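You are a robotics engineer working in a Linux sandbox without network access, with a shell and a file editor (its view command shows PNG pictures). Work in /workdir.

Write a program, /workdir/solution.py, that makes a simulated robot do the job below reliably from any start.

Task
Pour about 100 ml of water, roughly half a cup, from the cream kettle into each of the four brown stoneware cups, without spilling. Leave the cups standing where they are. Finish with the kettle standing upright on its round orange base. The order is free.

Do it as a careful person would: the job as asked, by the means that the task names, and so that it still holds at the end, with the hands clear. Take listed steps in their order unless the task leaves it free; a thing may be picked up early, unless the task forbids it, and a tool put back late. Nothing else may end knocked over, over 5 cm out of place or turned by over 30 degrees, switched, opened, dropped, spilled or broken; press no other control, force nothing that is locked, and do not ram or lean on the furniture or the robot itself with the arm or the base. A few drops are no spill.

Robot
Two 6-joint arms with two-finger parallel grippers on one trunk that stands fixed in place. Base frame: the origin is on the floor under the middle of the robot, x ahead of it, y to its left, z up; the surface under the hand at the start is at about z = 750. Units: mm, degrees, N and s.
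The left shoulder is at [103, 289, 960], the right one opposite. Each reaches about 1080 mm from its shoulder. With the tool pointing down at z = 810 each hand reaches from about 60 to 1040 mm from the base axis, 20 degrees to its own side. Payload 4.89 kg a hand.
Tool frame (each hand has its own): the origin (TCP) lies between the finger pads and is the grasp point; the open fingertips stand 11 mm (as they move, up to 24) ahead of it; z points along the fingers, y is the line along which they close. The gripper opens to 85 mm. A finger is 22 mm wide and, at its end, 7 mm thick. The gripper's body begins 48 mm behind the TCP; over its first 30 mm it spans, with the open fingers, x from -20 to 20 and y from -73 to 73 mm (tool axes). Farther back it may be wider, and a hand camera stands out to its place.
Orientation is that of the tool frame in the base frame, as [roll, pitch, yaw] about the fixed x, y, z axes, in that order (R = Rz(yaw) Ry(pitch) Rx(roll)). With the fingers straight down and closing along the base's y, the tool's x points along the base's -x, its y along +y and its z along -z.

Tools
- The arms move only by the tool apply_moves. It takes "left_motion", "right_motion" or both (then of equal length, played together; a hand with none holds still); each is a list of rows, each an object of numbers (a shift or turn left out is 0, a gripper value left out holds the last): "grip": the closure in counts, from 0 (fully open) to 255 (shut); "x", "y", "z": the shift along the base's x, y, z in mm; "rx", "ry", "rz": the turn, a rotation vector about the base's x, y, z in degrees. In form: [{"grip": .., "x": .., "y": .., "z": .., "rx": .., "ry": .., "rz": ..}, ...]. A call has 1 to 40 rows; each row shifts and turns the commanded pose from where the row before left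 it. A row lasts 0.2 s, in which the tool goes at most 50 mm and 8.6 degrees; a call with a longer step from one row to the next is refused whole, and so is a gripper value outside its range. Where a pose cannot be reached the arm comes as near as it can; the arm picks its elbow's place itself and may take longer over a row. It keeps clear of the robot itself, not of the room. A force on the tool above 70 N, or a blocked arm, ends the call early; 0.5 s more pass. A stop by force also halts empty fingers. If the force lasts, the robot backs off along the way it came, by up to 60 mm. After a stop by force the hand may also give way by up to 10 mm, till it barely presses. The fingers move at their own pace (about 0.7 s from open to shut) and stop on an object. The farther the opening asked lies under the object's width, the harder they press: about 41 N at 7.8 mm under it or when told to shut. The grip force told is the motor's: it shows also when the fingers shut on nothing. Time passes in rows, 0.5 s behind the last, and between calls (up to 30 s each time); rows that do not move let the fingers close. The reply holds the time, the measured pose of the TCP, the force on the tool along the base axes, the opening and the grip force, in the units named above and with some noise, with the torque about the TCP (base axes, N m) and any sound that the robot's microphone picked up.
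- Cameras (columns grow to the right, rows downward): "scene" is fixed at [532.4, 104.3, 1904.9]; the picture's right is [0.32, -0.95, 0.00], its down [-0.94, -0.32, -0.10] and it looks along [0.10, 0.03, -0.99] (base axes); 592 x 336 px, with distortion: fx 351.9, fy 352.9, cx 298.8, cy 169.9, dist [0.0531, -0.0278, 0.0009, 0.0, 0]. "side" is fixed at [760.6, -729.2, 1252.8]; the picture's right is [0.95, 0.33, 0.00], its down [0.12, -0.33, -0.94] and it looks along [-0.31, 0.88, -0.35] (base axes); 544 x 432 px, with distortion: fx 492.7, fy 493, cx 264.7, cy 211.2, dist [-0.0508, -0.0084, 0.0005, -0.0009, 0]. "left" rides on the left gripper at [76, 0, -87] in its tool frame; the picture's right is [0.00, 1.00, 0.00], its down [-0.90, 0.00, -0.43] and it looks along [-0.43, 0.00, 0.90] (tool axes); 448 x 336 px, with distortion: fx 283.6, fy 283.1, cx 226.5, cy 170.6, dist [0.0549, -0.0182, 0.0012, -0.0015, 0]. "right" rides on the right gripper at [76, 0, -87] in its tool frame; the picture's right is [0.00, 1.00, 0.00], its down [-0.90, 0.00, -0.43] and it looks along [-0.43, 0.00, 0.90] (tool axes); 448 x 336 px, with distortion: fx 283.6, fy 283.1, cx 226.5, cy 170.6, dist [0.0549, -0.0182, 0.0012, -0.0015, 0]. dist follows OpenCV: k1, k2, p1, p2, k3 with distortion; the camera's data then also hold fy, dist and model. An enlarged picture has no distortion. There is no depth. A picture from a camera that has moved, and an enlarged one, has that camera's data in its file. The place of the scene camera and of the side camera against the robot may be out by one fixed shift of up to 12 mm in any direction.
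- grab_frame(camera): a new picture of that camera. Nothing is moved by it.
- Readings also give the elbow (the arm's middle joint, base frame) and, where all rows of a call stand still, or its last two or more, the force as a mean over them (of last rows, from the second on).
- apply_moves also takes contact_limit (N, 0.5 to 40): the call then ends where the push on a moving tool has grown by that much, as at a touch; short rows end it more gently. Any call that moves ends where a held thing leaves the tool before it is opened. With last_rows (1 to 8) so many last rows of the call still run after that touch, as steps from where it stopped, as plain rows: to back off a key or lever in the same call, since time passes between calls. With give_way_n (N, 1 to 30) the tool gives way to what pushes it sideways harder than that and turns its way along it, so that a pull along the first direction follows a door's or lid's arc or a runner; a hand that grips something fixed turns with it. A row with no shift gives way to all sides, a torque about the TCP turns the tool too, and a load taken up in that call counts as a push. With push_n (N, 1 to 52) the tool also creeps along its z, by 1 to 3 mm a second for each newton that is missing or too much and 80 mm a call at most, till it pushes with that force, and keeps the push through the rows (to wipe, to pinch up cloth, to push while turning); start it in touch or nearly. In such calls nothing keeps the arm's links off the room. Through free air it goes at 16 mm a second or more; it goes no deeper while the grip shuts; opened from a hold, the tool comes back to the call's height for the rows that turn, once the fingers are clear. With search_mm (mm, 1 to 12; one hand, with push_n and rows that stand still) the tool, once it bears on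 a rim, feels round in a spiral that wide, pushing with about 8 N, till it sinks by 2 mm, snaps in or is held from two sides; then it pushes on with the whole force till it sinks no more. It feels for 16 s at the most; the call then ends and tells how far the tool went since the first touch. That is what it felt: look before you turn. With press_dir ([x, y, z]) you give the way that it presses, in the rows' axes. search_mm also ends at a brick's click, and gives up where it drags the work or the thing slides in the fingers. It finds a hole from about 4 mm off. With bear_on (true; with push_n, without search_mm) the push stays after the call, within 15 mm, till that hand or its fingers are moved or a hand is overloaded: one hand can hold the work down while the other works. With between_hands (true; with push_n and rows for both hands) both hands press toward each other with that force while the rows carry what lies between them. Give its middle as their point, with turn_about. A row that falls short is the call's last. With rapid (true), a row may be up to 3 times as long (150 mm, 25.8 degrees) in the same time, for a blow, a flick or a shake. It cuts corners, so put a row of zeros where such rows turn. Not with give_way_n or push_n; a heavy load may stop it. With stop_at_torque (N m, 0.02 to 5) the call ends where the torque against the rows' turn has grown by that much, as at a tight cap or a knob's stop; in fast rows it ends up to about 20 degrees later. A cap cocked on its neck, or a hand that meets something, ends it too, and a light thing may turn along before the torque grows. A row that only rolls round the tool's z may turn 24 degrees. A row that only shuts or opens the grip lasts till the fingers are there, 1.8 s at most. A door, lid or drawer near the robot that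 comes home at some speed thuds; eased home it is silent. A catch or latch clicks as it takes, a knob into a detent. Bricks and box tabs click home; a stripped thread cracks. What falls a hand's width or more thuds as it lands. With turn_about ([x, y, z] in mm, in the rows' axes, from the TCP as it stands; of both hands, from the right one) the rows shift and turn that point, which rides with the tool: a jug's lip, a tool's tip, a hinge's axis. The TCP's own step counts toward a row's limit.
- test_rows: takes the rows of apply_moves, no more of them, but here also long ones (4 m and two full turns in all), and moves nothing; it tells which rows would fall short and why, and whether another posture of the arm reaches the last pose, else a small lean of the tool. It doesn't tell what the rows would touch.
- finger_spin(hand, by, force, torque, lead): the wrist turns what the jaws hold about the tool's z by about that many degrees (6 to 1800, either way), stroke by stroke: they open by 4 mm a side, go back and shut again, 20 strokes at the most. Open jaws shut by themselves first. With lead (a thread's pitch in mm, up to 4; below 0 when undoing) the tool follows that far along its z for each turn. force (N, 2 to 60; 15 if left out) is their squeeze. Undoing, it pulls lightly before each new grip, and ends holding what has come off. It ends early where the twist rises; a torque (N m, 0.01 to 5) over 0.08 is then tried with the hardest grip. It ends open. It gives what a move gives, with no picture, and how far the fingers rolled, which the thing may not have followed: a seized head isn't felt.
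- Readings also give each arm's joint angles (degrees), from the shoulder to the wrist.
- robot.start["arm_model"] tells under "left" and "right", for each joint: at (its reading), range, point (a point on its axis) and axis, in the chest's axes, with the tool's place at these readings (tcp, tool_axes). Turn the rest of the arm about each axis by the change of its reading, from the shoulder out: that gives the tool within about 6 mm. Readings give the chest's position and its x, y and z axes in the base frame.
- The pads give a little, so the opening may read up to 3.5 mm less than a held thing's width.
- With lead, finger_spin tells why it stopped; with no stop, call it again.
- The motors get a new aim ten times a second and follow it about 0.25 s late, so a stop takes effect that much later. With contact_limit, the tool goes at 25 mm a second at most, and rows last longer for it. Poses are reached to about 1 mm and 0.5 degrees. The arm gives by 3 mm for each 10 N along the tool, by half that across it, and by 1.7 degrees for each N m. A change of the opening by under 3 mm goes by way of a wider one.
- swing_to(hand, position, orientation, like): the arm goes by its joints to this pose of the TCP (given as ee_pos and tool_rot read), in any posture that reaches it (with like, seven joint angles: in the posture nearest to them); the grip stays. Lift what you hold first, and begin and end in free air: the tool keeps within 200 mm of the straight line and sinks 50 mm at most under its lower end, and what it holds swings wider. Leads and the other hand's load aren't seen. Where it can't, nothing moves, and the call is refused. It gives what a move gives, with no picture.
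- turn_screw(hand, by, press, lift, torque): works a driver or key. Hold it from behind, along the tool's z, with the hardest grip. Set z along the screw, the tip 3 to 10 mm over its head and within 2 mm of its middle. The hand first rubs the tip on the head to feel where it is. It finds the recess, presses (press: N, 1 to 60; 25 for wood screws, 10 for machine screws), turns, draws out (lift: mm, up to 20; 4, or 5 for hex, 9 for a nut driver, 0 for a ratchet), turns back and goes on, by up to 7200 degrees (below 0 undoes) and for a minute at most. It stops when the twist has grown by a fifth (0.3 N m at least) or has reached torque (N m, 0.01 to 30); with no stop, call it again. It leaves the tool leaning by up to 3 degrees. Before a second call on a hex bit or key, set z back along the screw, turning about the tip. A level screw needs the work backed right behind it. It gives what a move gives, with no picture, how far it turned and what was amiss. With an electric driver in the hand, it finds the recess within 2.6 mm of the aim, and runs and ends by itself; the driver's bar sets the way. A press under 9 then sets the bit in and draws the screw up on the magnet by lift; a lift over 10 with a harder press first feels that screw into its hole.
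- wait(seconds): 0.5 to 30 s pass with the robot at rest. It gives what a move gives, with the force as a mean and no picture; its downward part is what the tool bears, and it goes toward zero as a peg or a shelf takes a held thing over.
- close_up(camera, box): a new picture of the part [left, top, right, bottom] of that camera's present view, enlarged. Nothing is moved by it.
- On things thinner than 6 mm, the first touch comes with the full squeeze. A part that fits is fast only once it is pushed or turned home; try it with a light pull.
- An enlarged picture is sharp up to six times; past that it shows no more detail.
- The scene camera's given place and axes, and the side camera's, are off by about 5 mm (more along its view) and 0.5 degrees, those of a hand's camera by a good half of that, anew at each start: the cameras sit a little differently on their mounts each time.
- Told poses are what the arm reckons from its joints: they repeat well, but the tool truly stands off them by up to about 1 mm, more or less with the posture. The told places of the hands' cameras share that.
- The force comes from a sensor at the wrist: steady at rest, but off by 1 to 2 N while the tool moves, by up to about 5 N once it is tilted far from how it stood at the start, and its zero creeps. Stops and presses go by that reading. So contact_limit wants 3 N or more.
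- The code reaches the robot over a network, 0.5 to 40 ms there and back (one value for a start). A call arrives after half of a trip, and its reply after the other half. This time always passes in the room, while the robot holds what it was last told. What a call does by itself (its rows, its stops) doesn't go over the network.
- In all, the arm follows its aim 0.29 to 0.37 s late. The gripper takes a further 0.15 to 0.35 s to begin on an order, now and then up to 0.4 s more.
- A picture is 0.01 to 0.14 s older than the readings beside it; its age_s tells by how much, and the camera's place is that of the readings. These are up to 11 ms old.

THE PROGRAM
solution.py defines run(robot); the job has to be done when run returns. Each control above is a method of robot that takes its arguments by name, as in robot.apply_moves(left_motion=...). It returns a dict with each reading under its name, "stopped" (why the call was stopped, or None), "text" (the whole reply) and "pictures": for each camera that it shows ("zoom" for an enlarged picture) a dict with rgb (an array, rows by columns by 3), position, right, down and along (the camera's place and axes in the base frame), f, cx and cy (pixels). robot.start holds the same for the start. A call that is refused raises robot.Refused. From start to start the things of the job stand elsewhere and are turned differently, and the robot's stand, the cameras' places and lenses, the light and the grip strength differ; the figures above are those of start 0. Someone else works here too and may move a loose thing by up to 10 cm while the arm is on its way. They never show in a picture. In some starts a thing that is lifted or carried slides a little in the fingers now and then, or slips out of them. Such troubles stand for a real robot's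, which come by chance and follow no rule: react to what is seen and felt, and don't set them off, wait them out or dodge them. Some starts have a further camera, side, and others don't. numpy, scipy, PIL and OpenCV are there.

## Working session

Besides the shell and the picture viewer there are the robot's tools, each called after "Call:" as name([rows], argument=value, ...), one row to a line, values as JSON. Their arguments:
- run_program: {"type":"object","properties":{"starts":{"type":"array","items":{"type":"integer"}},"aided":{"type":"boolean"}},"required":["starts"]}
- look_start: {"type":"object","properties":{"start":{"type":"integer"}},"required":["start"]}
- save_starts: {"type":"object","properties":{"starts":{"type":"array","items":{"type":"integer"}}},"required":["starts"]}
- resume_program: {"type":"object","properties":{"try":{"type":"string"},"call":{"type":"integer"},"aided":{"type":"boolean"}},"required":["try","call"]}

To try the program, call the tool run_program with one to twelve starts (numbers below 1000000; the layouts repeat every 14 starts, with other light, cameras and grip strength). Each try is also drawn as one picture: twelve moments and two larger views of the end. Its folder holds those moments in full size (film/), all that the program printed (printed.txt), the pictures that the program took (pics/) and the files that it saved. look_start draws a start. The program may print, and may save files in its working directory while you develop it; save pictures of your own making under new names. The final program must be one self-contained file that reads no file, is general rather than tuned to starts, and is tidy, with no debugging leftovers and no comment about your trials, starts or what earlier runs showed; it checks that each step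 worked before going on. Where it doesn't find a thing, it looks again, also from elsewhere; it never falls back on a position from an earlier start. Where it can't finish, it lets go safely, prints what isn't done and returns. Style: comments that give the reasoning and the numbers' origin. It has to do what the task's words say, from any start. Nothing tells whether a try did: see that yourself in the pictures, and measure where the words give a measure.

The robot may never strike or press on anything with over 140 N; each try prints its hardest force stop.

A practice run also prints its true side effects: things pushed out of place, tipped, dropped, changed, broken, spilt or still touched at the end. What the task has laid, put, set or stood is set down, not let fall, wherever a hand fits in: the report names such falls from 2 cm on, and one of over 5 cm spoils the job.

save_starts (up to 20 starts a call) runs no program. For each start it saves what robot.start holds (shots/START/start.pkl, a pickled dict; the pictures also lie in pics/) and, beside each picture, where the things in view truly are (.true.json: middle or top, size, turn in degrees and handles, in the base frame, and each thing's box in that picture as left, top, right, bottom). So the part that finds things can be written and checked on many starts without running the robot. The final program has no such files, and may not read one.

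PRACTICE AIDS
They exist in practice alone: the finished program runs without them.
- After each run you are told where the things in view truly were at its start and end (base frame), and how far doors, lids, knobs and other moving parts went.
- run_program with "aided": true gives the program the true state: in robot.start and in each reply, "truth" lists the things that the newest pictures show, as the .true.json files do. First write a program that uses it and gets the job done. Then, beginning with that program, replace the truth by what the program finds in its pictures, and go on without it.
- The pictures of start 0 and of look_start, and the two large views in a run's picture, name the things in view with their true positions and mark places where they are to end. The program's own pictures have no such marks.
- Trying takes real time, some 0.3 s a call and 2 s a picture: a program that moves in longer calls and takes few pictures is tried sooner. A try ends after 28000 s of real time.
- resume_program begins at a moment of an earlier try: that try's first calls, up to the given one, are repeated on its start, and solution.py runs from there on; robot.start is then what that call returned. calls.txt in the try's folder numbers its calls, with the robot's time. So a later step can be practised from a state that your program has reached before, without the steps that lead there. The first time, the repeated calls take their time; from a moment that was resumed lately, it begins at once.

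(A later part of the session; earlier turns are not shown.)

```bash
cd /workdir && cat src/e_job.py src/x_spy.py
```

```text
# ---------------------------------------------------------------- the job

# True outlines score from about 0.55 up, chance ones under 0.4.
SEEN = 0.45
OPEN, AJAR, SHUT = 0, 160, 255      # ajar is 31 mm: a finger fits between handle and belly
TOUCH = 7.0                         # N: above the sensor's error, too light to upset anything
FULL_TILT = 42.0                    # where the filled kettle begins to run
ML_PER_MM, EMPTY_Z = 3.55, 12.0     # a cup's content against the height of its water line
CLOSE_ENOUGH = 10.0                 # ml; a smaller top-up is lost in the tilt's own error
SLID = 7.5                          # degrees of lean; from here the grip is taken anew
# Where the hands wait, out of the scene camera's way; the left has further spots to look from.
RESTS = {"left": [(360, 330), (400, -100), (560, 330), (560, -60)], "right": [(330, -480)]}
REST_Z = 1090.0


def tilt_for(amount, brink):
    """The tilt at which so much has run out of a kettle that begins to run at `brink`.

    Measured by the cups' levels: 17.5 ml a degree at first, and 0.2 less with each degree
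    as the water's surface shrinks.  The rate is taken at the middle of the pour.
    """
    return brink + amount / (17.5 - 0.2 * (brink + amount / 30 - FULL_TILT))


class Job:
    def __init__(self, robot):
        self.robot, self.room = robot, Room()
        self.left, self.right = Arm(robot, "left", self.room), Arm(robot, "right", self.room)
        self.left.other, self.right.other = self.right, self.left
        self.errors = {camera: np.zeros(3) for camera in ("scene", "left", "right")}
        self.overview = None            # the last survey's picture
        self.stale = True               # whether the room has to be surveyed
        self.water = [0.0] * CUP_COUNT  # what each cup was last seen to hold
        self.brink = FULL_TILT          # the tilt beyond which more water runs

    # -- looking

    def camera(self, arm=None):
        """A view that has a camera's present place, but the picture from the start."""
        if arm is None:
            return View(self.robot.start["pictures"]["scene"], self.errors["scene"])
        view, moved = View(self.robot.start["pictures"][arm.name], 0), arm.pose() @ np.linalg.inv(arm.home)
        view.eye, view.axes = place(moved, view.eye), view.axes @ moved[:3, :3].T
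        return view

    def look(self, arm=None, point=None, radius=0):
        """A new view from a hand's camera or the scene's; enlarged, if a point is given."""
        name = arm.name if arm else "scene"
        error = arm.pose()[:3, :3] @ self.errors[name] if arm else self.errors[name]
        if point is None:
            return View(self.robot.grab_frame(camera=name)["pictures"][name], error)
        camera = self.camera(arm)
        half = radius * camera.picture["f"] / length(point - camera.eye)
        middle = np.clip(camera.pixels(point), half, camera.size - half)
        box = [int(edge) for edge in (*(middle - half), *(middle + half))]
        return View(self.robot.close_up(camera=name, box=box)["pictures"]["zoom"], error)

    def look_at_desk(self):
        """The scene camera's view of the desk, three times enlarged: a rim is then 3 px wide."""
        camera, tiles = self.camera(), []
        desk = np.array([(x, y, DESK_Z) for x in range(380, 1080, 20) for y in range(-340, 660, 20)])
        ninths = {tuple(cell) for cell in camera.pixels(desk) * 3 // camera.size}
        for cell in sorted(ninths & set(itertools.product(range(3), repeat=2))):
            corners = np.add(cell, [[0], [1]]) * camera.size / 3 + [[-4], [4]]
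            box = np.clip(corners, 0, camera.size).astype(int).ravel().tolist()
            tiles.append(self.robot.close_up(camera="scene", box=box)["pictures"]["zoom"])
        self.overview = View(stitch(camera.picture, tiles, 3), self.errors["scene"])
        return self.overview

    def rest(self, arm, number=0):
        spot = RESTS[arm.name][number]
        if arm.load is None:
            arm.travel(shift(*spot, REST_Z) @ hand_facing(0, 90))
        else:
            for kettle in best(arm, stand_options(arm, standing(spot, 0, CARRY_Z), 30))[:1]:
                arm.travel(kettle @ np.linalg.inv(arm.load))

    def tour(self):
        """Views of the desk for as long as they are asked for, with the arm elsewhere each time."""
        self.rest(self.right)
        for number in range(len(RESTS["left"])):
            self.rest(self.left, number)
            yield self.look_at_desk()
            yield self.look(self.left)

    def survey(self):
        """Finds the walls, the base, the cups and the kettle anew."""
        middle, reach = standing((690, 110), 0), (350, 510)
        finders = {"corner": lambda view: seek(corner_score, view, standing((1000, 600), 0), 180, 3),
                   "base": lambda view: seek(base_score, view, middle, reach, 3)}
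        if self.left.load is None:
            finders["kettle"] = lambda view: find_kettle(view, middle, reach)
        cups = []
        for view in self.tour():
            for name, finder in list(finders.items()):
                pose, score = finder(view)
                if score > SEEN:
                    setattr(self.room, name, pose)
                    del finders[name]
            for cup, score in find_cups(view, middle, reach):
                if score > SEEN and len(cups) < CUP_COUNT and all(apart(cup, known) > 60 for known in cups):
                    cups.append(cup)
            if not finders and len(cups) == CUP_COUNT:
                break
        else:
            raise Trouble("not found: " + ", ".join([*finders] + ["a cup"] * (CUP_COUNT - len(cups))))
        if self.room.cups:      # each cup keeps its number, by the least moves
            self.room.cups = list(min(itertools.permutations(cups),
                                      key=lambda order: sum(map(apart, order, self.room.cups))))
        else:                   # far cups first: the early, shallow tilts leave the arm more reach
            self.room.cups = sorted(cups, key=lambda cup: -length(cup[:3, 3] - self.left.foot))
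            self.calibrate()
        self.stale = False

    def calibrate(self):
        """Sets each hand's camera by its fingers, and the scene's by cups that a hand sees too."""
        misses = []
        for arm in (self.left, self.right):
            view = self.look(arm)
            error, score = mount_error(view, arm.pose())
            if score > SEEN:
                self.errors[arm.name] = error
                view.eye = view.eye + arm.pose()[:3, :3] @ error
            for cup in self.room.cups:
                seen, score = seek(cup_score, view, cup, 28)
                if score > SEEN + 0.1:
                    misses.append(seen[:3, 3] - cup[:3, 3])
        if misses:
            self.errors["scene"] = np.median(misses, axis=0)
            self.overview.eye = self.overview.eye + self.errors["scene"]
            for pose in (self.room.corner, self.room.base, self.room.kettle, *self.room.cups):
                pose[:3, 3] += self.errors["scene"]

    def look_down_on_kettle(self, arm, side):
        for pose in lookouts(arm, self.room.kettle, side)[:3:2]:
            arm.travel(pose)
            kettle, score = find_kettle(self.look(arm), self.room.kettle, 120)
            if score > SEEN:
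                self.room.kettle = kettle
                return kettle
        raise Trouble("the kettle is not standing where it was")

    def look_past_kettle(self, score, pose, height, radius):
        """A close view, by the loaded hand, of a cup or the base, and that thing's pose."""
        top = place(pose, (0, 0, height))
        for tool in views(self.left, top)[:7:6]:
            self.left.travel(tool)
            view = self.look(self.left, top, radius + 35)
            seen, likeness = seek(score, view, pose, 24)
            if likeness > SEEN + 0.1:
                return view, seen
        raise Trouble("a cup or the base is not where it was")

    def lean(self, arm):
        """Sees how the kettle hangs in the jaws, and updates the arm's load to that."""
        load = np.linalg.inv(handle_grip(arm.side))
        kettle = arm.pose() @ load
        _, score, (_, lean, _) = fit(handle_score, self.look(arm),
                                     lambda x, *angles: kettle @ shift(x) @ drooping(arm.side, *angles),
                                     range(-1, 2), range(-2, 19), range(-1, 14))
        if not arm.has_handle():
            raise Trouble("the kettle has left the jaws")
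        if score < SEEN:
            return np.inf       # it hangs in no way that is known: as bad as a slide
        arm.load = load @ drooping(arm.side, lean, 0)   # the sag goes as it tilts or is set down
        return lean

    # -- handling the kettle

    def take(self, arm, side):
        """Grips the handle and lifts the kettle, unless it is found to need a new plan."""
        grip = handle_grip(side)
        arm.jaws(AJAR)
        kettle = self.look_down_on_kettle(arm, side)
        if handling_margin(arm, kettle, np.linalg.inv(grip)) < TIGHT:
            return
        above = shift(z=70) @ kettle @ grip @ BACK_OFF
        arm.travel(above)
        try:
            arm.line(kettle @ grip @ BACK_OFF, 5, contact_limit=TOUCH)
            kettle, score, _ = fit(handle_score, self.look(arm), lambda x, yaw: kettle @ turn(z=yaw) @ shift(x),
                                   range(-4, 5), range(-5, 6))
            if score < SEEN + 0.15:
                raise Trouble("the handle is not before the fingers")
            # 2 mm outward the knuckle has as much room at the belly as the pad at the bar.
            # A brush in the last few mm is no reason to give up: the finger is through.
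            entered = kettle @ shift(-2) @ grip
            arm.play(timed(between(arm.aim, entered), 5, 5), contact_limit=TOUCH)
            if apart(arm.pose(), entered) > 5:
                raise Trouble("the fingers do not get into the handle")
            arm.jaws(SHUT)
            if not arm.has_handle():
                raise Trouble("the jaws did not close on the handle")
        except Trouble:
            self.withdraw(arm)
            raise
        arm.side, arm.load, self.room.kettle = side, np.linalg.inv(grip), None
        arm.line(shift(z=CARRY_Z - kettle[2, 3]) @ arm.aim, 12)

    def withdraw(self, arm):
        """Takes the fingers out of the handle and up over the lid."""
        arm.jaws(AJAR)
        arm.load = None
        arm.line(arm.aim @ BACK_OFF, 10)
        arm.line(shift(z=70) @ arm.aim, 25)

    def set_down(self, arm, kettle):
        """Lowers the kettle to a pose till its weight is off the hand, and lets go."""
        high = shift(z=CARRY_Z - kettle[2, 3]) @ kettle
        arm.travel(high @ np.linalg.inv(arm.load))
        self.lean(arm)
        grip = np.linalg.inv(arm.load)
        arm.line(high @ grip, 10)
        # 15 N is a little more than the full kettle weighs.  Its foot's height in the hand
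        # is known to 10 mm, and the arm gives by 5 mm more.
        touched = arm.play(timed(between(arm.aim, shift(z=-18) @ kettle @ grip), 4, 5), contact_limit=15)
        if not touched or (arm.aim @ arm.load)[2, 3] > kettle[2, 3] + 15:
            arm.line(high @ grip, 12)
            raise Trouble("the kettle did not come down flat")
        self.room.kettle = kettle
        self.withdraw(arm)

    def put_aside(self, arm):
        """Stands the kettle on bare desk, so that the left hand can take it from there."""
        spots = [(x, y) for x in range(400, 900, 60) for y in range(-220, 400, 60)]
        options = [option for spot in spots if is_bare(self.overview, spot)
                   for option in stand_options(arm, standing(spot, 0), 30)]
        for kettle in best(arm, options):
            if arm is self.left or self.within_left_reach(kettle):
                return self.set_down(arm, kettle)
        raise Trouble("there is no free place for the kettle")

    def within_left_reach(self, kettle):
        """Whether the left hand could take the kettle with ease once the right has gone."""
        bulk, self.right.bulk = self.right.bulk, self.right.foot[None]
        margin, _ = easier_side(self.left, kettle)
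        self.right.bulk = bulk
        return margin > AMPLE

    def hold(self):
        """Ends with the kettle firm in the left hand, the only one that reaches the base."""
        for _ in range(6):
            if self.left.load is not None:
                if self.lean(self.left) < SLID:
                    return
                self.put_aside(self.left)
            (margin, side), arm = easier_side(self.left, self.room.kettle), self.left
            if margin < 8 and easier_side(self.right, self.room.kettle)[0] > margin:
                self.rest(self.left)
                (margin, side), arm = easier_side(self.right, self.room.kettle), self.right
            if margin < TIGHT:
                raise Trouble("no hand has room at the kettle's handle")
            self.take(arm, side)
            if arm is self.right:
                if arm.load is not None:
                    self.put_aside(arm)
                self.rest(arm)
        raise Trouble("the kettle does not stay firm in the hand")

    def recover(self):
        """After a trouble: hands over the things, a held kettle upright, and the room seen anew."""
        for arm in (self.left, self.right):
            arm.reply = self.robot.wait(seconds=0.5)
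            if arm.load is not None and not arm.has_handle():
                self.withdraw(arm)
            if arm.load is not None:
                kettle = arm.aim @ arm.load
                upright = standing(place(kettle, (0, 0, GRIP_Z)), bearing(kettle[:, 1]) - 90, CARRY_Z)
                arm.line(upright @ np.linalg.inv(arm.load), 15)
        if self.right.load is not None:
            self.put_aside(self.right)

    # -- the steps

    def pour(self, cup, amount, watched):
        """Pours about so much; if `watched`, only when the scene camera has the cup in place."""
        arm = self.left
        # 11 degrees short of the brink nothing runs, even from a kettle that sags.
        ready, end = self.brink - 11, tilt_for(amount, self.brink)
        if end > 85:
            raise Trouble("the kettle is nearly empty")
        grip = np.linalg.inv(arm.load)
        for heading in best(arm, pour_options(arm, arm.load, cup, ready, end))[:12]:
            down = lowering(cup, heading, ready) @ grip
            if arm.route(down[0]) is not None:
                break
        else:
            raise Trouble("there is no room to pour into a cup")
        arm.travel(down[0])
        try:
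            arm.follow(timed(down, 5, 3), contact_limit=TOUCH)
            rim = place(cup, (0, 0, CUP_H))
            if watched and seek(cup_score, self.look(None, rim, 120), cup, 10)[1] < SEEN:
                return False
            if self.lean(arm) >= SLID:
                return False
            grip = np.linalg.inv(arm.load)
            # A degree a row up to the brink, then 0.4 (27 ml a second); 3 s let the stream die.
            tilts = [*np.arange(ready, self.brink - 1, 1.0), *np.arange(self.brink - 1, end, 0.4), *[end] * 15]
            self.brink = end
            arm.line(pouring(cup, heading, ready) @ grip, 5)
            arm.follow([pouring(cup, heading, tilt) @ grip for tilt in (*tilts, *np.arange(end, ready, -2.0))])
            return True
        finally:
            arm.line(down[0], 20)

    def fill(self, number):
        """Pours into a cup till its water line shows the portion."""
        hidden = False
        for _ in range(8):
            self.hold()
            before = self.room.cups[number]
            view, cup = self.look_past_kettle(rim_score, before, CUP_H, CUP_R)
            self.room.cups[number] = cup
            height, score = water_line(view, cup)
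            if score > SEEN - 0.1:      # low water shows only a short arc
                self.water[number] = ML_PER_MM * (height - EMPTY_Z)
            missing = PORTION - self.water[number]
            if missing < CLOSE_ENOUGH:
                return
            # Water cannot be taken back, so the pour that first finds the brink stays short.
            amount = missing - 25 if self.brink == FULL_TILT else missing
            # A cup that the scene camera missed but that has not moved was behind the arm.
            hidden = not self.pour(cup, amount, watched=not hidden or apart(cup, before) > 5)
            if not hidden:
                self.water[number] = max(self.water[number], 30)    # less lies out of sight
        raise Trouble("a cup does not show its portion")

    def seat(self):
        """Stands the kettle on its base, and sees from above that it is centred and down."""
        self.hold()
        _, self.room.base = self.look_past_kettle(base_score, self.room.base, BASE_H, BASE_R)
        top = self.room.base @ shift(z=BASE_H)
        kettles = best(self.left, stand_options(self.left, top, 6))
        if not kettles:
            raise Trouble("there is no room for the hand at the base")
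        self.set_down(self.left, kettles[0])
        if apart(self.look_down_on_kettle(self.left, self.left.side), top) > 8:
            raise Trouble("the kettle is not seated on its base")

    def persist(self, step, *arguments):
        """Does a step; after a trouble it gets clear, looks round and tries again."""
        for _ in range(4):
            try:
                if self.stale:
                    self.recover()
                    self.survey()
                step(*arguments)
                return True
            except (Trouble, self.robot.Refused) as trouble:
                print(f"Trouble: {trouble}")
                self.stale = True
        return False

    def finish(self):
        """Leaves the kettle standing, if it is still held, and the hands clear."""
        try:
            self.recover()
            if self.left.load is not None:
                self.put_aside(self.left)
            self.rest(self.left)
            self.left.jaws(OPEN)
        except (Trouble, self.robot.Refused) as trouble:
            print(f"Not done: the hands are not clear ({trouble}).")


def run(robot):
    job = Job(robot)
    waiting = range(CUP_COUNT)
    for _ in range(2):      # a cup that gave trouble gets a second turn after the others
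        waiting = [number for number in waiting if not job.persist(job.fill, number)]
    seated = job.persist(job.seat)
    job.finish()
    for number, water in enumerate(job.water, 1):
        verdict = "Done" if abs(water - PORTION) < 2 * CLOSE_ENOUGH else "Not done"
        print(f"{verdict}: cup {number} holds about {water:.0f} ml.")
    print("Done: the kettle is on its base." if seated else "Not done: the kettle is not on its base.")


import pickle, sys, traceback
OUT=[];LOG=[];EV=[]
class Spy:
    def __init__(s,r): s.r=r; s.start=r.start; s.Refused=r.Refused
    def __getattr__(s,n):
        def f(**k):
            rep=getattr(s.r,n)(**k); who=[x.name for x in traceback.extract_stack() if x.name in dir(Job) and x.name not in('look','persist')]; j=JOB[0]
            LOG.append((n,len(OUT),{a:v for a,v in rep.items() if a!='pictures'},who,j.left.load,j.left.side))
            if n in('grab_frame','close_up'):
                p=dict(list(rep['pictures'].values())[0]); p.update(tag=who[-1],cam=k['camera'],truth=rep.get('truth'),tool=(j.right if k['camera']=='right' else j.left).pose(),load=j.left.load,side=j.left.side,err=j.errors[k['camera']]); OUT.append(p)
            return rep
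        return f
JOB=[]
_init=Job.__init__
def _i(s,r): JOB.append(s); _init(s,r)
Job.__init__=_i
def _wrap(name):
    g=globals()[name]
    def f(*a):
        r=g(*a); EV.append((name,getattr(a[0],'__name__',''),len(OUT)-1,r)); return r
    globals()[name]=f
_wrap('fit'); _wrap('water_line')
_run=run
def extra(j): pass
def run(robot):
    try: _run(Spy(robot)); extra(JOB[0])
    finally: pickle.dump((OUT,LOG,EV),open('e.pkl','wb'))
```

```bash
cd /workdir && cat l6.py ld.py ed.py mock.py lg4.py; cat src/x_aided.py | head -70
```

```text
from l5 import *
import sys
ST_=dict(outer=((-101.8,0,46),(-102.1,0,80),(1,0,0),8),inner=((-86.4,0,49),(-86.7,0,80),(1,0,0),8),floor=((-81,-6,40.3),(-65,-6,40.3),(0,0,1),8),
 bend=((-99,3,35.4),(-91.7,5,28.4),(.7,0,.7),8),under=((-82,6,25.3),(-62,6,25.3),(0,0,1),8),swb=((-90,6,9.7),(-66,6,9.7),(0,0,1),6),swe=((-94.7,0,8),(-94.7,0,16),(1,0,0),4),
 belly=((-62,0,48),(-62.2,0,92),(1,0,0),10),shoulder=((-60,0,101),(-55.5,0,109),(.87,0,-.5),8),top=((-100.5,2,129.5),(-95,4,137.5),(.8,0,-.6),8),band=((-59.4,14,25.8),(-53,30,25.4),(0,0,1.4),8))
def vshift(x=0,y=0,z=0):
    t=np.stack(np.broadcast_arrays(x,y,z),-1); P=np.tile(np.eye(4),t.shape[:-1]+(1,1)); P[...,:3,3]=t; return P
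def vturn(x=0,y=0,z=0):
    t=np.stack(np.broadcast_arrays(x,y,z),-1).astype(float); P=np.tile(np.eye(4),t.shape[:-1]+(1,1)); P[...,:3,:3]=Rotation.from_rotvec(t,degrees=True).as_matrix(); return P
def hang(s,x,slide,lean,sag,z=0,sw=0):
    return vshift(BAR_X+x,-slide*s,GRIP_Z-.52*slide-.6*lean+.3*sag+z)@vturn(lean*s,sag,(.6+.7*sag-.28*slide+sw)*s)@vshift(-BAR_X,0,-GRIP_Z)
def vfit(score,view,posed,*trials):
    for size in (1,.5,.25,0):
        tried=np.array(list(itertools.product(*trials))); scores=score(view,posed(*tried.T)); values=tried[scores.argmax()]
        if size==1: first=(tried,scores)
        trials=values[:,None]+size*np.array([0,-1,1,-2,2])
    return posed(*values),scores.max(),values,first
S=list(ST_.values())
F=dict(old=mk(S,0),old25=mk(S,0,c=.25),d5=mk(S,0,d=.5,c=.3),or1=mk(S,1,c=.15),or2=mk(S,1,c=.3),or5=mk(S,1,d=.5,c=.2))
if __name__=='__main__':
  for n in sys.argv[1:]:
    f=F[n]; R=[]
    for r,k,p,K in D:
        if p['tag']!='lean': continue
        s=p['side']; v=view(p); K0=p['tool']@np.linalg.inv(handle_grip(s)); g=1.2+1.9*(p['w']-14.8)
        P,sc,val,(t,ss)=vfit(f,v,lambda *a:K0@hang(s,*a),range(-1,4),range(-5,24),range(-2,22,2),[g-1,g,g+1])
        E=np.linalg.inv(K)@P; far=abs(t[:,1]-val[1])>6
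        R.append((*place(E,LIP)-LIP,*E[:3,3],turn_of(E)[0]*s,sc,sc-ss[far].max(),r,k,s))
    R=np.array(R); R[:,[1,4]]*=R[:,-1:]; np.set_printoptions(precision=2)
    print(n,'lip,foot,lean mean',R[:,:7].mean(0),'\n sd',R[:,:7].std(0),'\n max',abs(R[:,:7]).max(0),'score',np.sort(R[:,7])[:3],'gap',np.sort(R[:,8])[:6])
from dat import *
import sys
D=[]
for run,r in [('010',r) for r in (24,26,14,22,20,17)]+[('012',r) for r in (35,28,34,36,29,31)]:
    OUT,LOG,EV=pickle.load(open(f'runs/{run}_start{r}/e.pkl','rb'))
    for n,k,rep,who,*_ in LOG:
        if 'left_grip_width' in rep: w=rep['left_grip_width']
        if n=='grab_frame' and who[-1] in('lean','take') and OUT[k]['cam']=='left':
            p=dict(OUT[k]); K=truepose(p)[0]; del p['truth']; p['w']=w; D.append((r,k,p,K))
pickle.dump(D,open('ld.pkl','wb')); print(len(D))
T=[]
for r,k,p,K in D:
    if p['tag']!='lean': continue
    s=p['side']; E=np.linalg.inv(p['tool']@np.linalg.inv(handle_grip(s)))@K
    T.append((p['w'],*turn_of(E)*(s,1,s),*(place(E,(-94,0,106))-(-94,0,106))*(1,s,1)))
w,l,g,sw,x,y,z=np.array(T).T
def reg(n,t,*c):
    A=np.column_stack([1+0*t,*c]); b=np.linalg.lstsq(A,t,rcond=None)[0]; e=t-A@b; print(n,b.round(2),'sd %.2f'%e.std(),e.min().round(1),e.max().round(1))
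reg('sag~w',g,w-14.8); reg('z~y,l',z,y,l); reg('z~y,l,g',z,y,l,g); reg('sw~g,y',sw,g,y); reg('x',x,g)
print(np.percentile(l,[0,100]),np.percentile(y,[0,100]))
def edit(fn,*pairs):
    s=open(fn).read()
    for a,b in pairs:
        if isinstance(a,tuple):
            i=s.index(a[0]); j=s.index(a[1],i) if a[1] else len(s); s=s[:i]+b+s[j:]
        else:
            assert a in s,a; s=s.replace(a,b)
    open(fn,'w').write(s)
import sys,time,io,contextlib,numpy as np, final as S
from tr import truth,start
from final import shift,turn,standing,place,length,bearing
def lay(i):
    T=truth(i); g=lambda n:[t for t in T if t['name']==n]
    k=g('electric kettle')[0]; K=standing(k['centre'],k['yaw']+180)@shift(16); ph=g('mobile phone')[0]['centre']
    return K,[standing(c['centre'],0) for c in g('stoneware cup')],[standing(b['top'],0) for b in g('kettle base') if 'top' in b][0],standing((997+ph[0]-563,597+ph[1]-429),0)
class Mock:
    class Refused(Exception): pass
    def __init__(s,i,seed=None,slip=0,spin=0):
        s.start=start(i); s.K,s.cups,s.base,s.corner=lay(i%14); s.rng=np.random.default_rng(seed); s.slip=slip
        if seed is not None:
            for thing in [s.K]+s.cups[:seed%3]:
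                for _ in range(100):
                    a=s.rng.uniform(0,7); q=thing[:2,3]+s.rng.uniform(30,100)*np.array([np.cos(a),np.sin(a)]); R=105 if thing is s.K else 38
                    if q[0]<s.corner[0,3]-R and q[1]>-240 and all(length(q-o[:2,3])>R+r+5 for o,r in [(s.K,105),(s.base,69)]+[(c,38) for c in s.cups] if o is not thing): thing[:2,3]=q; break
            s.K=s.K@turn(z=s.rng.uniform(-spin,spin))
        s.K0=s.K.copy(); s.T={}
        for h in('left','right'):
            P=shift(*s.start[h+'_ee_pos']); P[:3,:3]=S.Rotation.from_euler('xyz',s.start[h+'_tool_rot'],degrees=True).as_matrix(); s.T[h]=P
        s.w=dict(left=85,right=85); s.held=None; s.t=0; s.pics=0; s.lean=0; s.brink=42; s.water=[0]*4; s.takes=''; s.spill=0
    def rep(s,stop=None):
        r={'stopped':stop}
        for h in s.T: r.update({h+'_ee_pos':s.T[h][:3,3],h+'_tool_rot':S.Rotation.from_matrix(s.T[h][:3,:3]).as_euler('xyz',degrees=True),h+'_grip_width':s.w[h]})
        return r
    def wait(s,seconds): return s.rep()
    def apply_moves(s,contact_limit=None,**k):
        (n,rows),=k.items(); h=n[:-7]; s.t+=.5
        for r in rows:
            s.t+=.2; d=[r.get(a,0) for a in 'xyz']; w=[r.get('r'+a,0) for a in 'xyz']
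            if length(d)>50 or length(w)>8.6: raise Mock.Refused('long')
            T=turn(*w)@s.T[h]; T[:3,3]=s.T[h][:3,3]+d; s.T[h]=T
            if 'grip' in r:
                s.w[h]={0:85,160:31,255:14.7}[r['grip']]
                if r['grip']==255:
                    s.side=1 if T[:3,2]@s.K[:3,1]<0 else -1; s.held=h; s.L=np.linalg.inv(T)@s.K; s.lean=0; s.takes+=h[0]
                elif s.held==h: s.held=None; s.K=standing(s.K[:2,3],bearing(s.K[:,0]),766 if length(s.K[:2,3]-s.base[:2,3])<50 else 750)
            if s.held==h:
                if s.rng.random()<s.slip: s.lean=min(12,s.lean+4)
                s.K=T@s.L@S.drooping(s.side,s.lean,0); tilt=np.degrees(np.arcsin(-s.K[2,0]))
                if tilt>s.brink:
                    dd=[length(place(s.K,S.LIP)[:2]-c[:2,3]) for c in s.cups]; s.water[np.argmin(dd)]+=(17.5-.2*(tilt-42))*(tilt-s.brink); s.brink=tilt; s.spill+=min(dd)>25
                if contact_limit and tilt<5 and s.K[2,3]<(766 if length(s.K[:2,3]-s.base[:2,3])<50 else 750): return s.rep('touch')
        return s.rep()
    def grab_frame(s,camera): s.pics+=1; return {'pictures':s.start['pictures']}
    def close_up(s,camera,box): s.pics+=1; return {'pictures':{'zoom':s.start['pictures'][camera]}}
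def go(i,seed=None,slip=0,spin=0):
    m=Mock(i,seed,slip,spin)
    def seek(score,view,pose,reach,step=2):
        t={S.corner_score:[m.corner],S.base_score:[m.base],S.cup_score:m.cups,S.rim_score:m.cups}[score]; return min(t,key=lambda c:S.apart(c,pose)).copy(),0.9
    S.seek=seek; S.find_kettle=lambda v,p,r:(m.K.copy(),.9); S.find_cups=lambda v,p,r:[(c.copy(),.9) for c in m.cups]; S.mount_error=lambda v,t:(np.zeros(3),.9)
    S.fit=lambda sc,v,posed,*t:(posed(*[0]*len(t)),.9,np.array([0,m.lean,0])); S.stitch=lambda f,t,s:f
    S.water_line=lambda v,c:(lambda w:(w/S.ML_PER_MM+S.EMPTY_Z,.9*(w>35)))(m.water[np.argmin([S.apart(c,o) for o in m.cups])])
    S.is_bare=lambda v,q:q[1]>-200 and all(length(np.array(q)-o[:2,3])>96+r for o,r in [(m.K0,95),(m.base,69)]+[(c,45) for c in m.cups])
    t0=time.time(); o=io.StringIO()
    with contextlib.redirect_stdout(o): S.run(m)
    bad=sorted({l for l in o.getvalue().splitlines() if not l.startswith('Done') and 'holds' not in l})
    return f'{i} {seed} K {m.K0[:2,3].round()} {bearing(-m.K0[:,0]):.0f} sim {m.t:.0f} pics {m.pics} cpu {time.time()-t0:.0f} {m.takes} {np.round(m.water)} spill {m.spill} {bad}'
if __name__=='__main__':
    for i in range(14): print(go(i,slip=0.004*(i%2)),flush=True)
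import pickle,sys,numpy as np
from dat import *
np.set_printoptions(precision=1,suppress=True,linewidth=200)
run,s=sys.argv[1:3]; a,b=map(int,sys.argv[3:5]); full=len(sys.argv)>5
OUT,LOG,EV=pickle.load(open(f'runs/{run}_start{s}/e.pkl','rb'))
for i,(n,k,rep,who,load,side) in enumerate(LOG):
    if a<=i<=b and who:
        if 'left_ee_pos' in rep:
            if full or rep['stopped']: print(i,'%.0f'%rep['time_s'],who[-1],rep['left_ee_pos'],rep['left_tool_rot'],'F',rep['left_wrist_force'],rep['left_grip_width'],rep['left_grip_force'],np.array(rep['left_joint angles']).round().astype(int),'STOP' if rep['stopped'] else '')
        elif who[-1]!='look_at_desk' or any(e[2]==k for e in EV):
            print(i,'  ',*who[-2:],'#%d'%k,*[('water %.0f %.2f'%(3.55*(e[3][0]-12),e[3][1]) if e[0]=='water_line' else f'{e[1][:-6]} {e[3][2] if e[1][0:2]=="ha" else e[3][0][:2,3]} {e[3][1]:.2f}'+(' yaw %.0f'%bearing(e[3][0][:,0]) if e[1][0]=='h' else '')) for e in EV if e[2]==k])
import pickle
def project(p,P):
    d=np.asarray(P,float)-p['position']; z=d@p['along']; x=d@p['right']/z; y=d@p['down']/z
    if 'dist' in p:
        k1,k2,p1,p2,k3=p['dist']; r=x*x+y*y; g=1+k1*r+k2*r*r+k3*r**3
        x,y=x*g+2*p1*x*y+p2*(r+2*x*x), y*g+p1*(r+2*y*y)+2*p2*x*y
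    return np.stack([p['f']*x+p['cx'],p.get('fy',p['f'])*y+p['cy']],-1)
OUT=[]
def run(robot):
    try: run2(robot)
    finally: pickle.dump(OUT,open('e.pkl','wb'))
def run2(robot):
    def keep(tag,rep,c):
        p=dict(rep['pictures'][c]); p['tag']=tag; p['rep']={a:v for a,v in rep.items() if a!='pictures'}; OUT.append(p); return p
    def frame(c,tag): return keep(tag,robot.grab_frame(camera=c),c)
    def zoom(c,ref,P,rad,tag):
        u=project(ref,P); r=rad*ref['f']/((np.asarray(P)-ref['position'])@ref['along']); H,W=ref['rgb'].shape[:2]
        box=[max(0,u[0]-r),max(0,u[1]-r),min(W,u[0]+r),min(H,u[1]+r)]
        return keep(tag,robot.close_up(camera=c,box=[int(b) for b in box]),'zoom')
    th=lambda p,n:[t for t in p['rep']['truth'] if t['name']==n]
    def state(p):
        k=th(p,'electric kettle'); K=a.pose()@L
        print(p['tag'],a.reply['time_s'],'w',a.read('grip_width'),a.read('grip_force'),'F',a.read('wrist_force'),'T',a.read('torque'),'model',place(K,(-16,0,73.5)).round(1),round(bearing(-K[:,0]),1),'true',[(x['centre'],x['yaw'],x['tilt']) for x in k])
    a,b=Arm(robot,'left'),Arm(robot,'right'); room=Room(997,597); a.room=b.room=room
    b.line(shift(330,-480,1100)@hand_facing(0,90),48); a.line(shift(360,330,1080)@hand_facing(0,90),48)
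    S=frame('scene','scene'); frame('left','fingers')
    k=th(S,'electric kettle')[0]; K=standing(k['centre'],k['yaw']+180)@shift(16)
    ph=th(S,'mobile phone')[0]['centre']; room.far_wall+=ph[0]-563; room.left_wall+=ph[1]-429
    room.cups=[np.array(c['centre'][:2]) for c in th(S,'stoneware cup')]; base=[np.array(t['top']) for t in th(S,'kettle base') if 'top' in t][0]
    zoom('scene',S,place(K,(0,0,LID_Z)),120,'s_kettle'); zoom('scene',S,base,100,'s_base')
    for c in room.cups: zoom('scene',S,(*c,821),90,'s_cup')
    side=max((1,-1),key=lambda s:handling_margin(a,K,np.linalg.inv(handle_grip(s)))); G=handle_grip(side); L=np.linalg.inv(G)
    room.kettle=K; hd=bearing((K@G)[:,2])
    look=aiming(hand_facing(hd,65),place(K,(-15,0,LID_Z)),50,0,DESK_Z+LID_Z+165)
    print('side',side,a.margin([look])); a.travel(look); p=frame('left','k_look'); zoom('left',p,place(K,(-15,0,LID_Z)),80,'k_lookz')
    k=th(p,'electric kettle')[0]; K=standing(k['centre'],k['yaw']+180)@shift(16); room.kettle=None
    a.jaws(160); a.line(K@G@BACK_OFF,30); p=frame('left','k_pre'); state(p)
    k=th(p,'electric kettle')[0]; K2=standing(k['centre'],k['yaw']+180)@shift(16)
    if length(K2[:2,3]-K[:2,3])>3: print('moved'); return
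    a.line(K@G,12); a.jaws(255); print(a.borne()); state(frame('left','grip'))
    a.load=L; a.line(shift(z=CARRY_Z-DESK_Z)@a.aim,15); print(a.borne()); state(frame('left','lift'))
    t=41.
    for cup in sorted(room.cups,key=lambda c:-length(c-a.foot[:2])):
        V=views(a,side,(*cup,821))[0]; a.travel(V); p=frame('left','c_look'); state(p); z=zoom('left',p,(*cup,821),48,'c_0')
        tc=[np.array(c['centre'][:2]) for c in th(p,'stoneware cup')]; print(cup,min(length(c-cup) for c in tc))
        h=best(a,pour_options(a,L,cup,t-6,t+8))[0]; print('heading',h)
        low=lowering(cup,h,t-6)@G; a.travel(low[0]); a.follow(timed(low,25,3)); z=zoom('scene',S,(*cup,821),140,'s_pour'); state(z)
        tc=[np.array(c['centre'][:2]) for c in th(z,'stoneware cup')]; print(cup,tc)
        a.follow([pouring(cup,h,x)@G for x in [*np.linspace(t-6,t-1,5)[1:],*np.linspace(t-1,t+7,17)[1:],*[t+7]*10]]); print('tilt',t+7,np.degrees(np.arccos((a.pose()@L)[2,2])))
        state(zoom('scene',S,(*cup,821),140,'s_pour2'))
        a.follow(timed(np.array([*(pouring(cup,h,x)@G for x in np.linspace(t+7,t-6,6)),*low[::-1]]),25,3))
        a.travel(V); zoom('left',p,(*cup,821),48,f'c_{t+7}'); print(a.borne()); t+=7
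    V=views(a,side,base)[0]; a.travel(V); p=frame('left','b_look'); state(p); zoom('left',p,base,80,'b_lookz'); print(base,th(p,'kettle base'))
    K=best(a,stand_options(a,L,base,766))[0]
    a.travel(shift(z=CARRY_Z-766)@K@G); state(frame('left','b_high'))
    a.line(shift(z=22)@K@G,20); state(frame('left','b_low'))
    print(a.play(timed(between(a.aim,shift(z=-4)@K@G),2,5),contact_limit=10), a.pose()[2,3]-(K@G)[2,3]); state(frame('left','b_down'))
    a.jaws(160); state(frame('left','b_open')); a.line(a.aim@BACK_OFF,12); state(frame('left','b_out')); a.line(shift(z=80)@a.aim,30); zoom('scene',S,base+[0,0,100],140,'s_end')
```

```bash
cd /workdir && cat l5.py dat.py v7.py sh.py; cat runs/011_start38/printed.txt | head; ls runs; cat start0/pics/000_scene.json | head -30
```

```text
from dat import *
import warnings; warnings.simplefilter('ignore')
np.set_printoptions(precision=1)
D=pickle.load(open('ld.pkl','rb'))
ST_=dict(outer=((-102,0,44),(-102,0,80),(1,0,0),8),inner=((-86.3,0,49),(-86.3,0,80),(1,0,0),8),floor=((-81,-6,40),(-65,-6,40),(0,0,1),8),
 bend=((-99.5,3,35),(-92,5,28),(.7,0,.7),8),under=((-82,6,25.6),(-62,6,25.6),(0,0,1),8),swb=((-90,6,9.6),(-66,6,9.6),(0,0,1),6),swe=((-95,0,8),(-95,0,19),(1,0,0),4),
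 belly=((-62.3,0,48),(-62,0,92),(1,0,0),10),shoulder=((-60,0,101),(-55.5,0,109),(.87,0,-.5),8),top=((-100.5,2,129.5),(-95,4,137.5),(.8,0,-.6),8),band=((-59.4,14,26),(-53,30,26),(0,0,1.4),8))
def out(S,s): return np.vstack([stroke(*a) for a in S])*(1,s,1)
def mk(S,mode,d=.8,c=.4,miss=.4):
    OO={s:out(S,s) for s in(1,-1)}
    def f(v,P):
        O=OO[1 if place(np.linalg.inv(P[0]),v.eye)[1]>0 else -1]; a,b=v.across(P,O,-d,d); a=length(a-b)
        if mode==0: return np.nan_to_num(np.tanh(a/c),nan=miss).mean(-1)
        A=O.copy(); A[:,1]=np.vstack([np.tile(np.subtract(q[1],q[0])/length(np.subtract(q[1],q[0])),(q[3],1)) for q in S])*(1,1 if O is OO[1] else -1,1)
        x,y=v.across(P,A,-d,d); b=length(x-y)
        return np.nan_to_num(a/np.sqrt(a*a+8*b*b+c*c),nan=miss).mean(-1)
    return f
def view(p): return View(p,p['tool'][:3,:3]@p['err'])
if __name__=='__main__':
  f=mk(list(ST_.values()),0); offs=np.arange(-4,4.1,.2); acc={}
  for r,k,p,K in D:
    v=view(p); T=np.linalg.inv(K)@p['tool']; s=np.sign(T[1,3]); g=3 if p['tag']=='take' else 0 if abs(T[1,3])<10 else 1 if abs(T[1,3])<15 else 2
    K2=fit(f,v,lambda x,z,g:K@shift(x-94,0,z+50)@turn(y=g)@shift(94,0,-50),[0],[0],[0])[0]
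    for n,a in ST_.items():
        O=out([a],s); L=np.array(v.across(K2[None],O,*offs))[:,0]; acc.setdefault((n,g),[]).append(np.tanh(length(L[6:]-L[:-6])/.4))
  for n in ST_:
    o=[]
    for g in range(4):
        m=np.nan_to_num(np.nanmean(acc[n,g],0)); b=offs[3:-3][m.argmax(0)]; o.append('%s %.2f'%(b[[0,len(b)//2,-1]],m.max(0).mean()))
    print('%9s'%n,*o,sep=' | ')
from an import *
from vw import *
ST=[14,15,16,17,18,19,20,21,22,23,25,27]
_c={}
def load(r,run='009'):
    if (r,run) not in _c: _c[r,run]=pickle.load(open(f'runs/{run}_start{r}/e.pkl','rb'))[0]
    return _c[r,run]
def pics(r,tag,run='009'): return [p for p in load(r,run) if p['tag']==tag]
def th(p,n): return [t for t in p['truth'] if t['name']==n]
np.set_printoptions(suppress=True,linewidth=200)
exec(open('src/b_vision.py').read())
from dat import *
import sys
f=lambda a:'('+','.join('%.1f'%x for x in a)+')'
for run,r in [('010',r) for r in (24,26,14,22,20,17)]+[('012',r) for r in (35,34,36,31,28,29)]:
    OUT,LOG,EV=pickle.load(open(f'runs/{run}_start{r}/e.pkl','rb')); print('==',r,end=' ')
    for i,(n,k,rep,who,load_,side) in enumerate(LOG):
        if not who or who[0]!='seat' or 'hold' in who: continue
        if n=='close_up':
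            B=np.array([t['top'] for t in OUT[k]['truth'] if t['name']=='kettle base' and 'top' in t][0]); e=[e for e in EV if e[2]==k][0]; Be=e[3][0][:3,3]
        if n=='grab_frame' and who[-1]=='lean':
            K=truepose(OUT[k])[0]; L=np.linalg.inv(OUT[k]['tool'])@K; R=turn(z=bearing(K[:,0]))[:3,:3].T
            print('side',side,'base err',f((R@(Be-B))[:2]),'inhand err',f((np.linalg.inv(LOG[i+1][4])@L)[:3,3]),end=' ')
            for j in(1,2):
                Q=toolpose(LOG[i+j][2])@L; print('high' if j==1 else 'stop',f(R@(Q[:3,3]-B)),f(np.degrees(R@Q[:3,2])[:2]),end=' ')
            print('F',f(R@LOG[i+2][2]['left_wrist_force']),end=' ')
        if n=='grab_frame' and who[-1]=='look_down_on_kettle':
            Q=truepose(OUT[k])[0]; print('END',f(R@(Q[:3,3]-B)),f(np.degrees(R@Q[:3,2])[:2])); break
from dat import *
import sys
run,s=sys.argv[1:3]; ks=list(map(int,sys.argv[3:])); O=load(s,run)
sheet([O[k]['rgb'] for k in ks],'/tmp/a.png',cols=min(4,len(ks)),w=448,h=336,g=.65,labels=ks)
Trouble: no hand has room at the kettle's handle
Trouble: no hand has room at the kettle's handle
Trouble: no hand has room at the kettle's handle
Trouble: no hand has room at the kettle's handle
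Trouble: no hand has room at the kettle's handle
Trouble: no hand has room at the kettle's handle
Trouble: no hand has room at the kettle's handle
Trouble: no hand has room at the kettle's handle
Trouble: no hand has room at the kettle's handle
Trouble: no hand has room at the kettle's handle
002_start13
003_start13
004_start13
005_start0
006_start0
007_start1
007_start3
009_start14
009_start15
009_start16
009_start17
009_start18
009_start19
009_start20
009_start21
009_start22
009_start23
009_start25
009_start27
010_start14
010_start17
010_start20
010_start22
010_start24
010_start26
011_start28
011_start29
011_start30
011_start31
011_start32
011_start33
011_start34
011_start35
011_start36
011_start37
011_start38
011_start40
012_start28
012_start29
012_start31
012_start34
012_start35
012_start36
{"position": [532.4, 104.3, 1904.9], "right": [0.3241, -0.946, 0.0], "down": [-0.9412, -0.3224, -0.1012], "along": [0.0958, 0.0328, -0.9949], "f": 351.9, "cx": 298.8, "cy": 169.9, "fy": 352.9, "dist": [0.0531, -0.0278, 0.0009, 0.0, 0], "model": "radial", "age_s": 0.023}
```

```bash
cd /workdir && python3 v7.py; python3 lg4.py 012 28 100 122 1; sed -n 105,118p runs/012_start28/calls.txt | cut -c1-200; python3 l6.py or2
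```

```text
== 24 side -1 base err (-0.7,-4.0) inhand err (-1.0,4.1,-2.7) high (-0.2,-0.2,100.0) (1.2,-0.7) stop (1.4,0.2,-0.3) (0.1,-0.9) F (-4.2,0.8,-8.4) END (1.3,-1.5,0.0) (0.0,0.0)
== 26 side -1 base err (2.9,1.9) inhand err (-1.8,0.8,-3.7) high (-0.4,4.0,101.1) (1.9,0.6) stop (0.9,2.8,-0.9) (0.9,0.2) F (-1.2,-1.7,-5.2) END (0.9,2.6,-0.0) (0.1,-0.0)
== 14 side -1 base err (2.6,0.5) inhand err (-1.5,1.2,-2.5) high (-1.1,0.4,99.9) (2.5,2.0) stop (1.2,-0.5,0.0) (1.2,1.5) F (0.3,-2.3,-6.5) END (1.5,1.5,-0.1) (0.1,-0.0)
== 22 side -1 base err (-0.1,-1.1) inhand err (-3.9,-2.5,-3.6) high (-3.7,-4.0,100.6) (2.6,-1.5) stop (-2.2,-3.1,-2.8) (1.7,-1.6) F (0.2,2.8,-5.3) END (0.9,-2.8,0.1) (-0.0,-0.0)
== 20 side -1 base err (0.2,1.1) inhand err (0.1,-5.3,-1.3) high (-2.3,-5.6,104.4) (0.7,-1.6) stop (-0.5,-4.9,0.6) (-0.4,-1.5) F (1.4,0.9,-7.8) END (-0.5,-4.1,0.0) (0.0,-0.1)
== 17 side -1 base err (-1.6,0.2) inhand err (-1.9,3.4,-4.9) high (-4.5,1.3,100.0) (1.6,0.2) stop (-1.6,2.8,-0.2) (0.5,-0.3) F (-0.1,0.9,-3.6) END (-0.5,1.8,0.1) (-0.1,0.0)
== 35 side 1 base err (0.0,2.9) inhand err (-2.3,-3.9,-5.8) high (-3.7,-2.2,99.0) (1.9,-1.6) stop (-2.0,-0.8,-1.2) (0.8,-1.3) F (-2.2,1.1,-3.1) END (-1.3,-2.5,0.0) (0.0,-0.1)
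== 34 side -1 base err (1.3,-0.6) inhand err (-2.0,2.1,-1.6) high (-5.8,0.4,99.2) (2.3,-0.8) stop (-2.0,0.6,-0.3) (0.2,-0.9) F (-1.1,-0.6,-3.0) END (-1.6,-0.9,0.2) (-0.1,-0.0)
== 36 side -1 base err (-1.2,-1.2) inhand err (-2.3,-2.5,-1.8) high (-8.0,-5.7,98.4) (3.2,0.8) stop (-3.6,-4.3,-0.7) (0.5,0.3) F (1.0,1.1,-1.3) END (-3.6,-2.9,0.0) (0.0,-0.0)
== 31 side -1 base err (1.3,-1.7) inhand err (-1.9,-1.5,-0.7) high (-2.0,-0.3,100.2) (1.7,-0.5) stop (0.3,-0.6,-0.7) (0.5,-0.8) F (0.3,-0.7,-6.4) END (0.7,-0.4,0.0) (0.0,-0.1)
== 28 side -1 base err (-0.4,-3.3) inhand err (-1.9,-6.1,-0.1) high (-2.1,-9.4,101.9) (2.1,1.0) stop (2.2,-9.9,9.1) (-0.2,0.5) F (1.6,1.2,-6.2) END (0.8,-6.2,7.9) (0.7,-7.7)
== 29 side -1 base err (2.5,-2.3) inhand err (-9.3,-8.1,-6.4) high (-1.3,-12.5,101.3) (3.1,0.3) stop (1.7,-13.8,3.8) (1.8,0.2) F (-0.2,-1.4,-3.8) END (2.3,-7.7,8.1) (3.0,-7.2)
100 203 pour [500.1, 349.6, 988.7] [101.9, 15.6, -165.4] F [2.7, 1.7, -9.7] 14.7 24.1 [ 18  26   0  96  55 148  87] 
101 207 pour [463.3, 366.6, 967.8] [114.5, 29.1, -160.7] F [2.0, 1.4, -9.5] 14.7 23.7 [ 18  16   0 112  81 148  83] 
102 209 pour [455.7, 370.3, 1058.0] [118.7, 32.3, -158.3] F [2.1, 1.4, -10.4] 14.7 23.9 [ 17   6   0 108  73 148  82] 
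103    hold lean #42 handle [0.5 2.8 1. ] 0.79 yaw -25
104 212 look_past_kettle [607.7, 210.4, 977.2] [177.2, 50.1, -121.9] F [0.9, 1.2, -9.1] 14.7 23.8 [ 26  22   0 104 128 140  84] 
105    fill look_past_kettle #43 rim [587.1 320.9] 0.99 water 100 0.89
106    hold lean #44 handle [-0.2  2.8  1.2] 0.82 yaw -31
107 215 look_past_kettle [813.8, 323.1, 977.0] [178.2, 49.8, -121.2] F [0.7, 0.8, -9.0] 14.7 23.7 [ 10  39   0  81 140 136  61] 
108    seat look_past_kettle #45 base [810.9 501.9] 0.78
109 218 set_down [719.5, 511.6, 977.8] [178.3, 52.4, -103.0] F [1.7, 0.7, -9.4] 14.7 23.3 [ -3  29   0  98 145 140  66] 
110    set_down lean #46 handle [-0.5  2.5  1.8] 0.75 yaw -13
111 220 set_down [719.1, 512.1, 977.9] [178.2, 52.4, -103.0] F [1.2, 0.9, -9.5] 14.7 24.0 [ -4  29   0  98 145 140  66] 
112 226 set_down [718.8, 511.0, 881.4] [-178.0, 52.8, -100.1] F [1.8, 0.8, -6.2] 14.7 24.3 [ -3  38   0 102 160 140  66] STOP
113 227 withdraw [718.9, 510.8, 881.9] [-178.4, 53.0, -100.5] F [0.7, 0.5, -0.5] 31.2 0.0 [ -3  38   0 102 160 140  66] 
114 230 withdraw [709.6, 468.5, 915.7] [-178.4, 53.0, -100.4] F [1.8, 1.4, -0.5] 31.7 0.0 [  1  34   0 101 150 141  72] 
115 231 withdraw [709.1, 468.5, 985.2] [-178.5, 52.9, -100.4] F [1.5, 1.3, -0.2] 31.7 0.1 [  1  28   0  99 141 141  72] 
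116 233 look_down_on_kettle [782.6, 440.5, 1051.9] [179.5, 30.3, -101.9] F [0.7, 1.0, 0.0] 31.7 0.0 [ -3  30   0  72 110 119  73] 
117    seat look_down_on_kettle #47 lid [808.1 478.4] 0.41 heading [808.1 478.4] 0.41 yaw -27
118 236 look_down_on_kettle [816.8, 442.5, 1050.6] [179.7, 30.0, -71.9] F [0.9, 0.8, -0.1] 31.7 0.0 [ -3  45   0  43  79 119 107] 
119    seat look_down_on_kettle #48 lid [807.4 477.9] 0.41 heading [807.4 477.9] 0.36 yaw -21
120 237 recover [816.7, 442.5, 1051.0] [179.8, 30.1, -71.9] F [0.8, 0.8, 0.0] 31.7 0.0 [ -3  45   0  43  79 119 107] 
121 238 recover [816.7, 442.5, 1050.9] [179.8, 30.1, -71.9] F [0.8, 0.8, -0.1] 31.7 0.0 [ -3  45   0  43  79 119 107] 
122 240 rest [816.7, 442.5, 1051.0] [179.8, 30.1, -71.9] F [0.8, 0.8, -0.1] 31.7 0.0 [ -3  45   0  43  79 119 107] 
105 212.3 s apply_moves
106 212.4 s close_up
107 212.4 s grab_frame
108 215.2 s apply_moves
109 215.2 s close_up
110 218.0 s apply_moves
111 218.1 s grab_frame
112 219.6 s apply_moves
113 225.9 s apply_moves
114 227.2 s apply_moves
115 229.6 s apply_moves
116 231.4 s apply_moves
117 233.3 s apply_moves
118 233.3 s grab_frame
or2 lip,foot,lean mean [ 0.19  0.8  -0.55 -0.34  0.44 -0.25 -0.07] 
 sd [1.22 4.35 2.16 1.12 2.84 1.66 0.87] 
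 max [ 3.16 13.02  6.51  3.56  7.38  4.39  2.54] score [0.69 0.69 0.71] gap [0.03 0.03 0.03 0.03 0.03 0.03]
```

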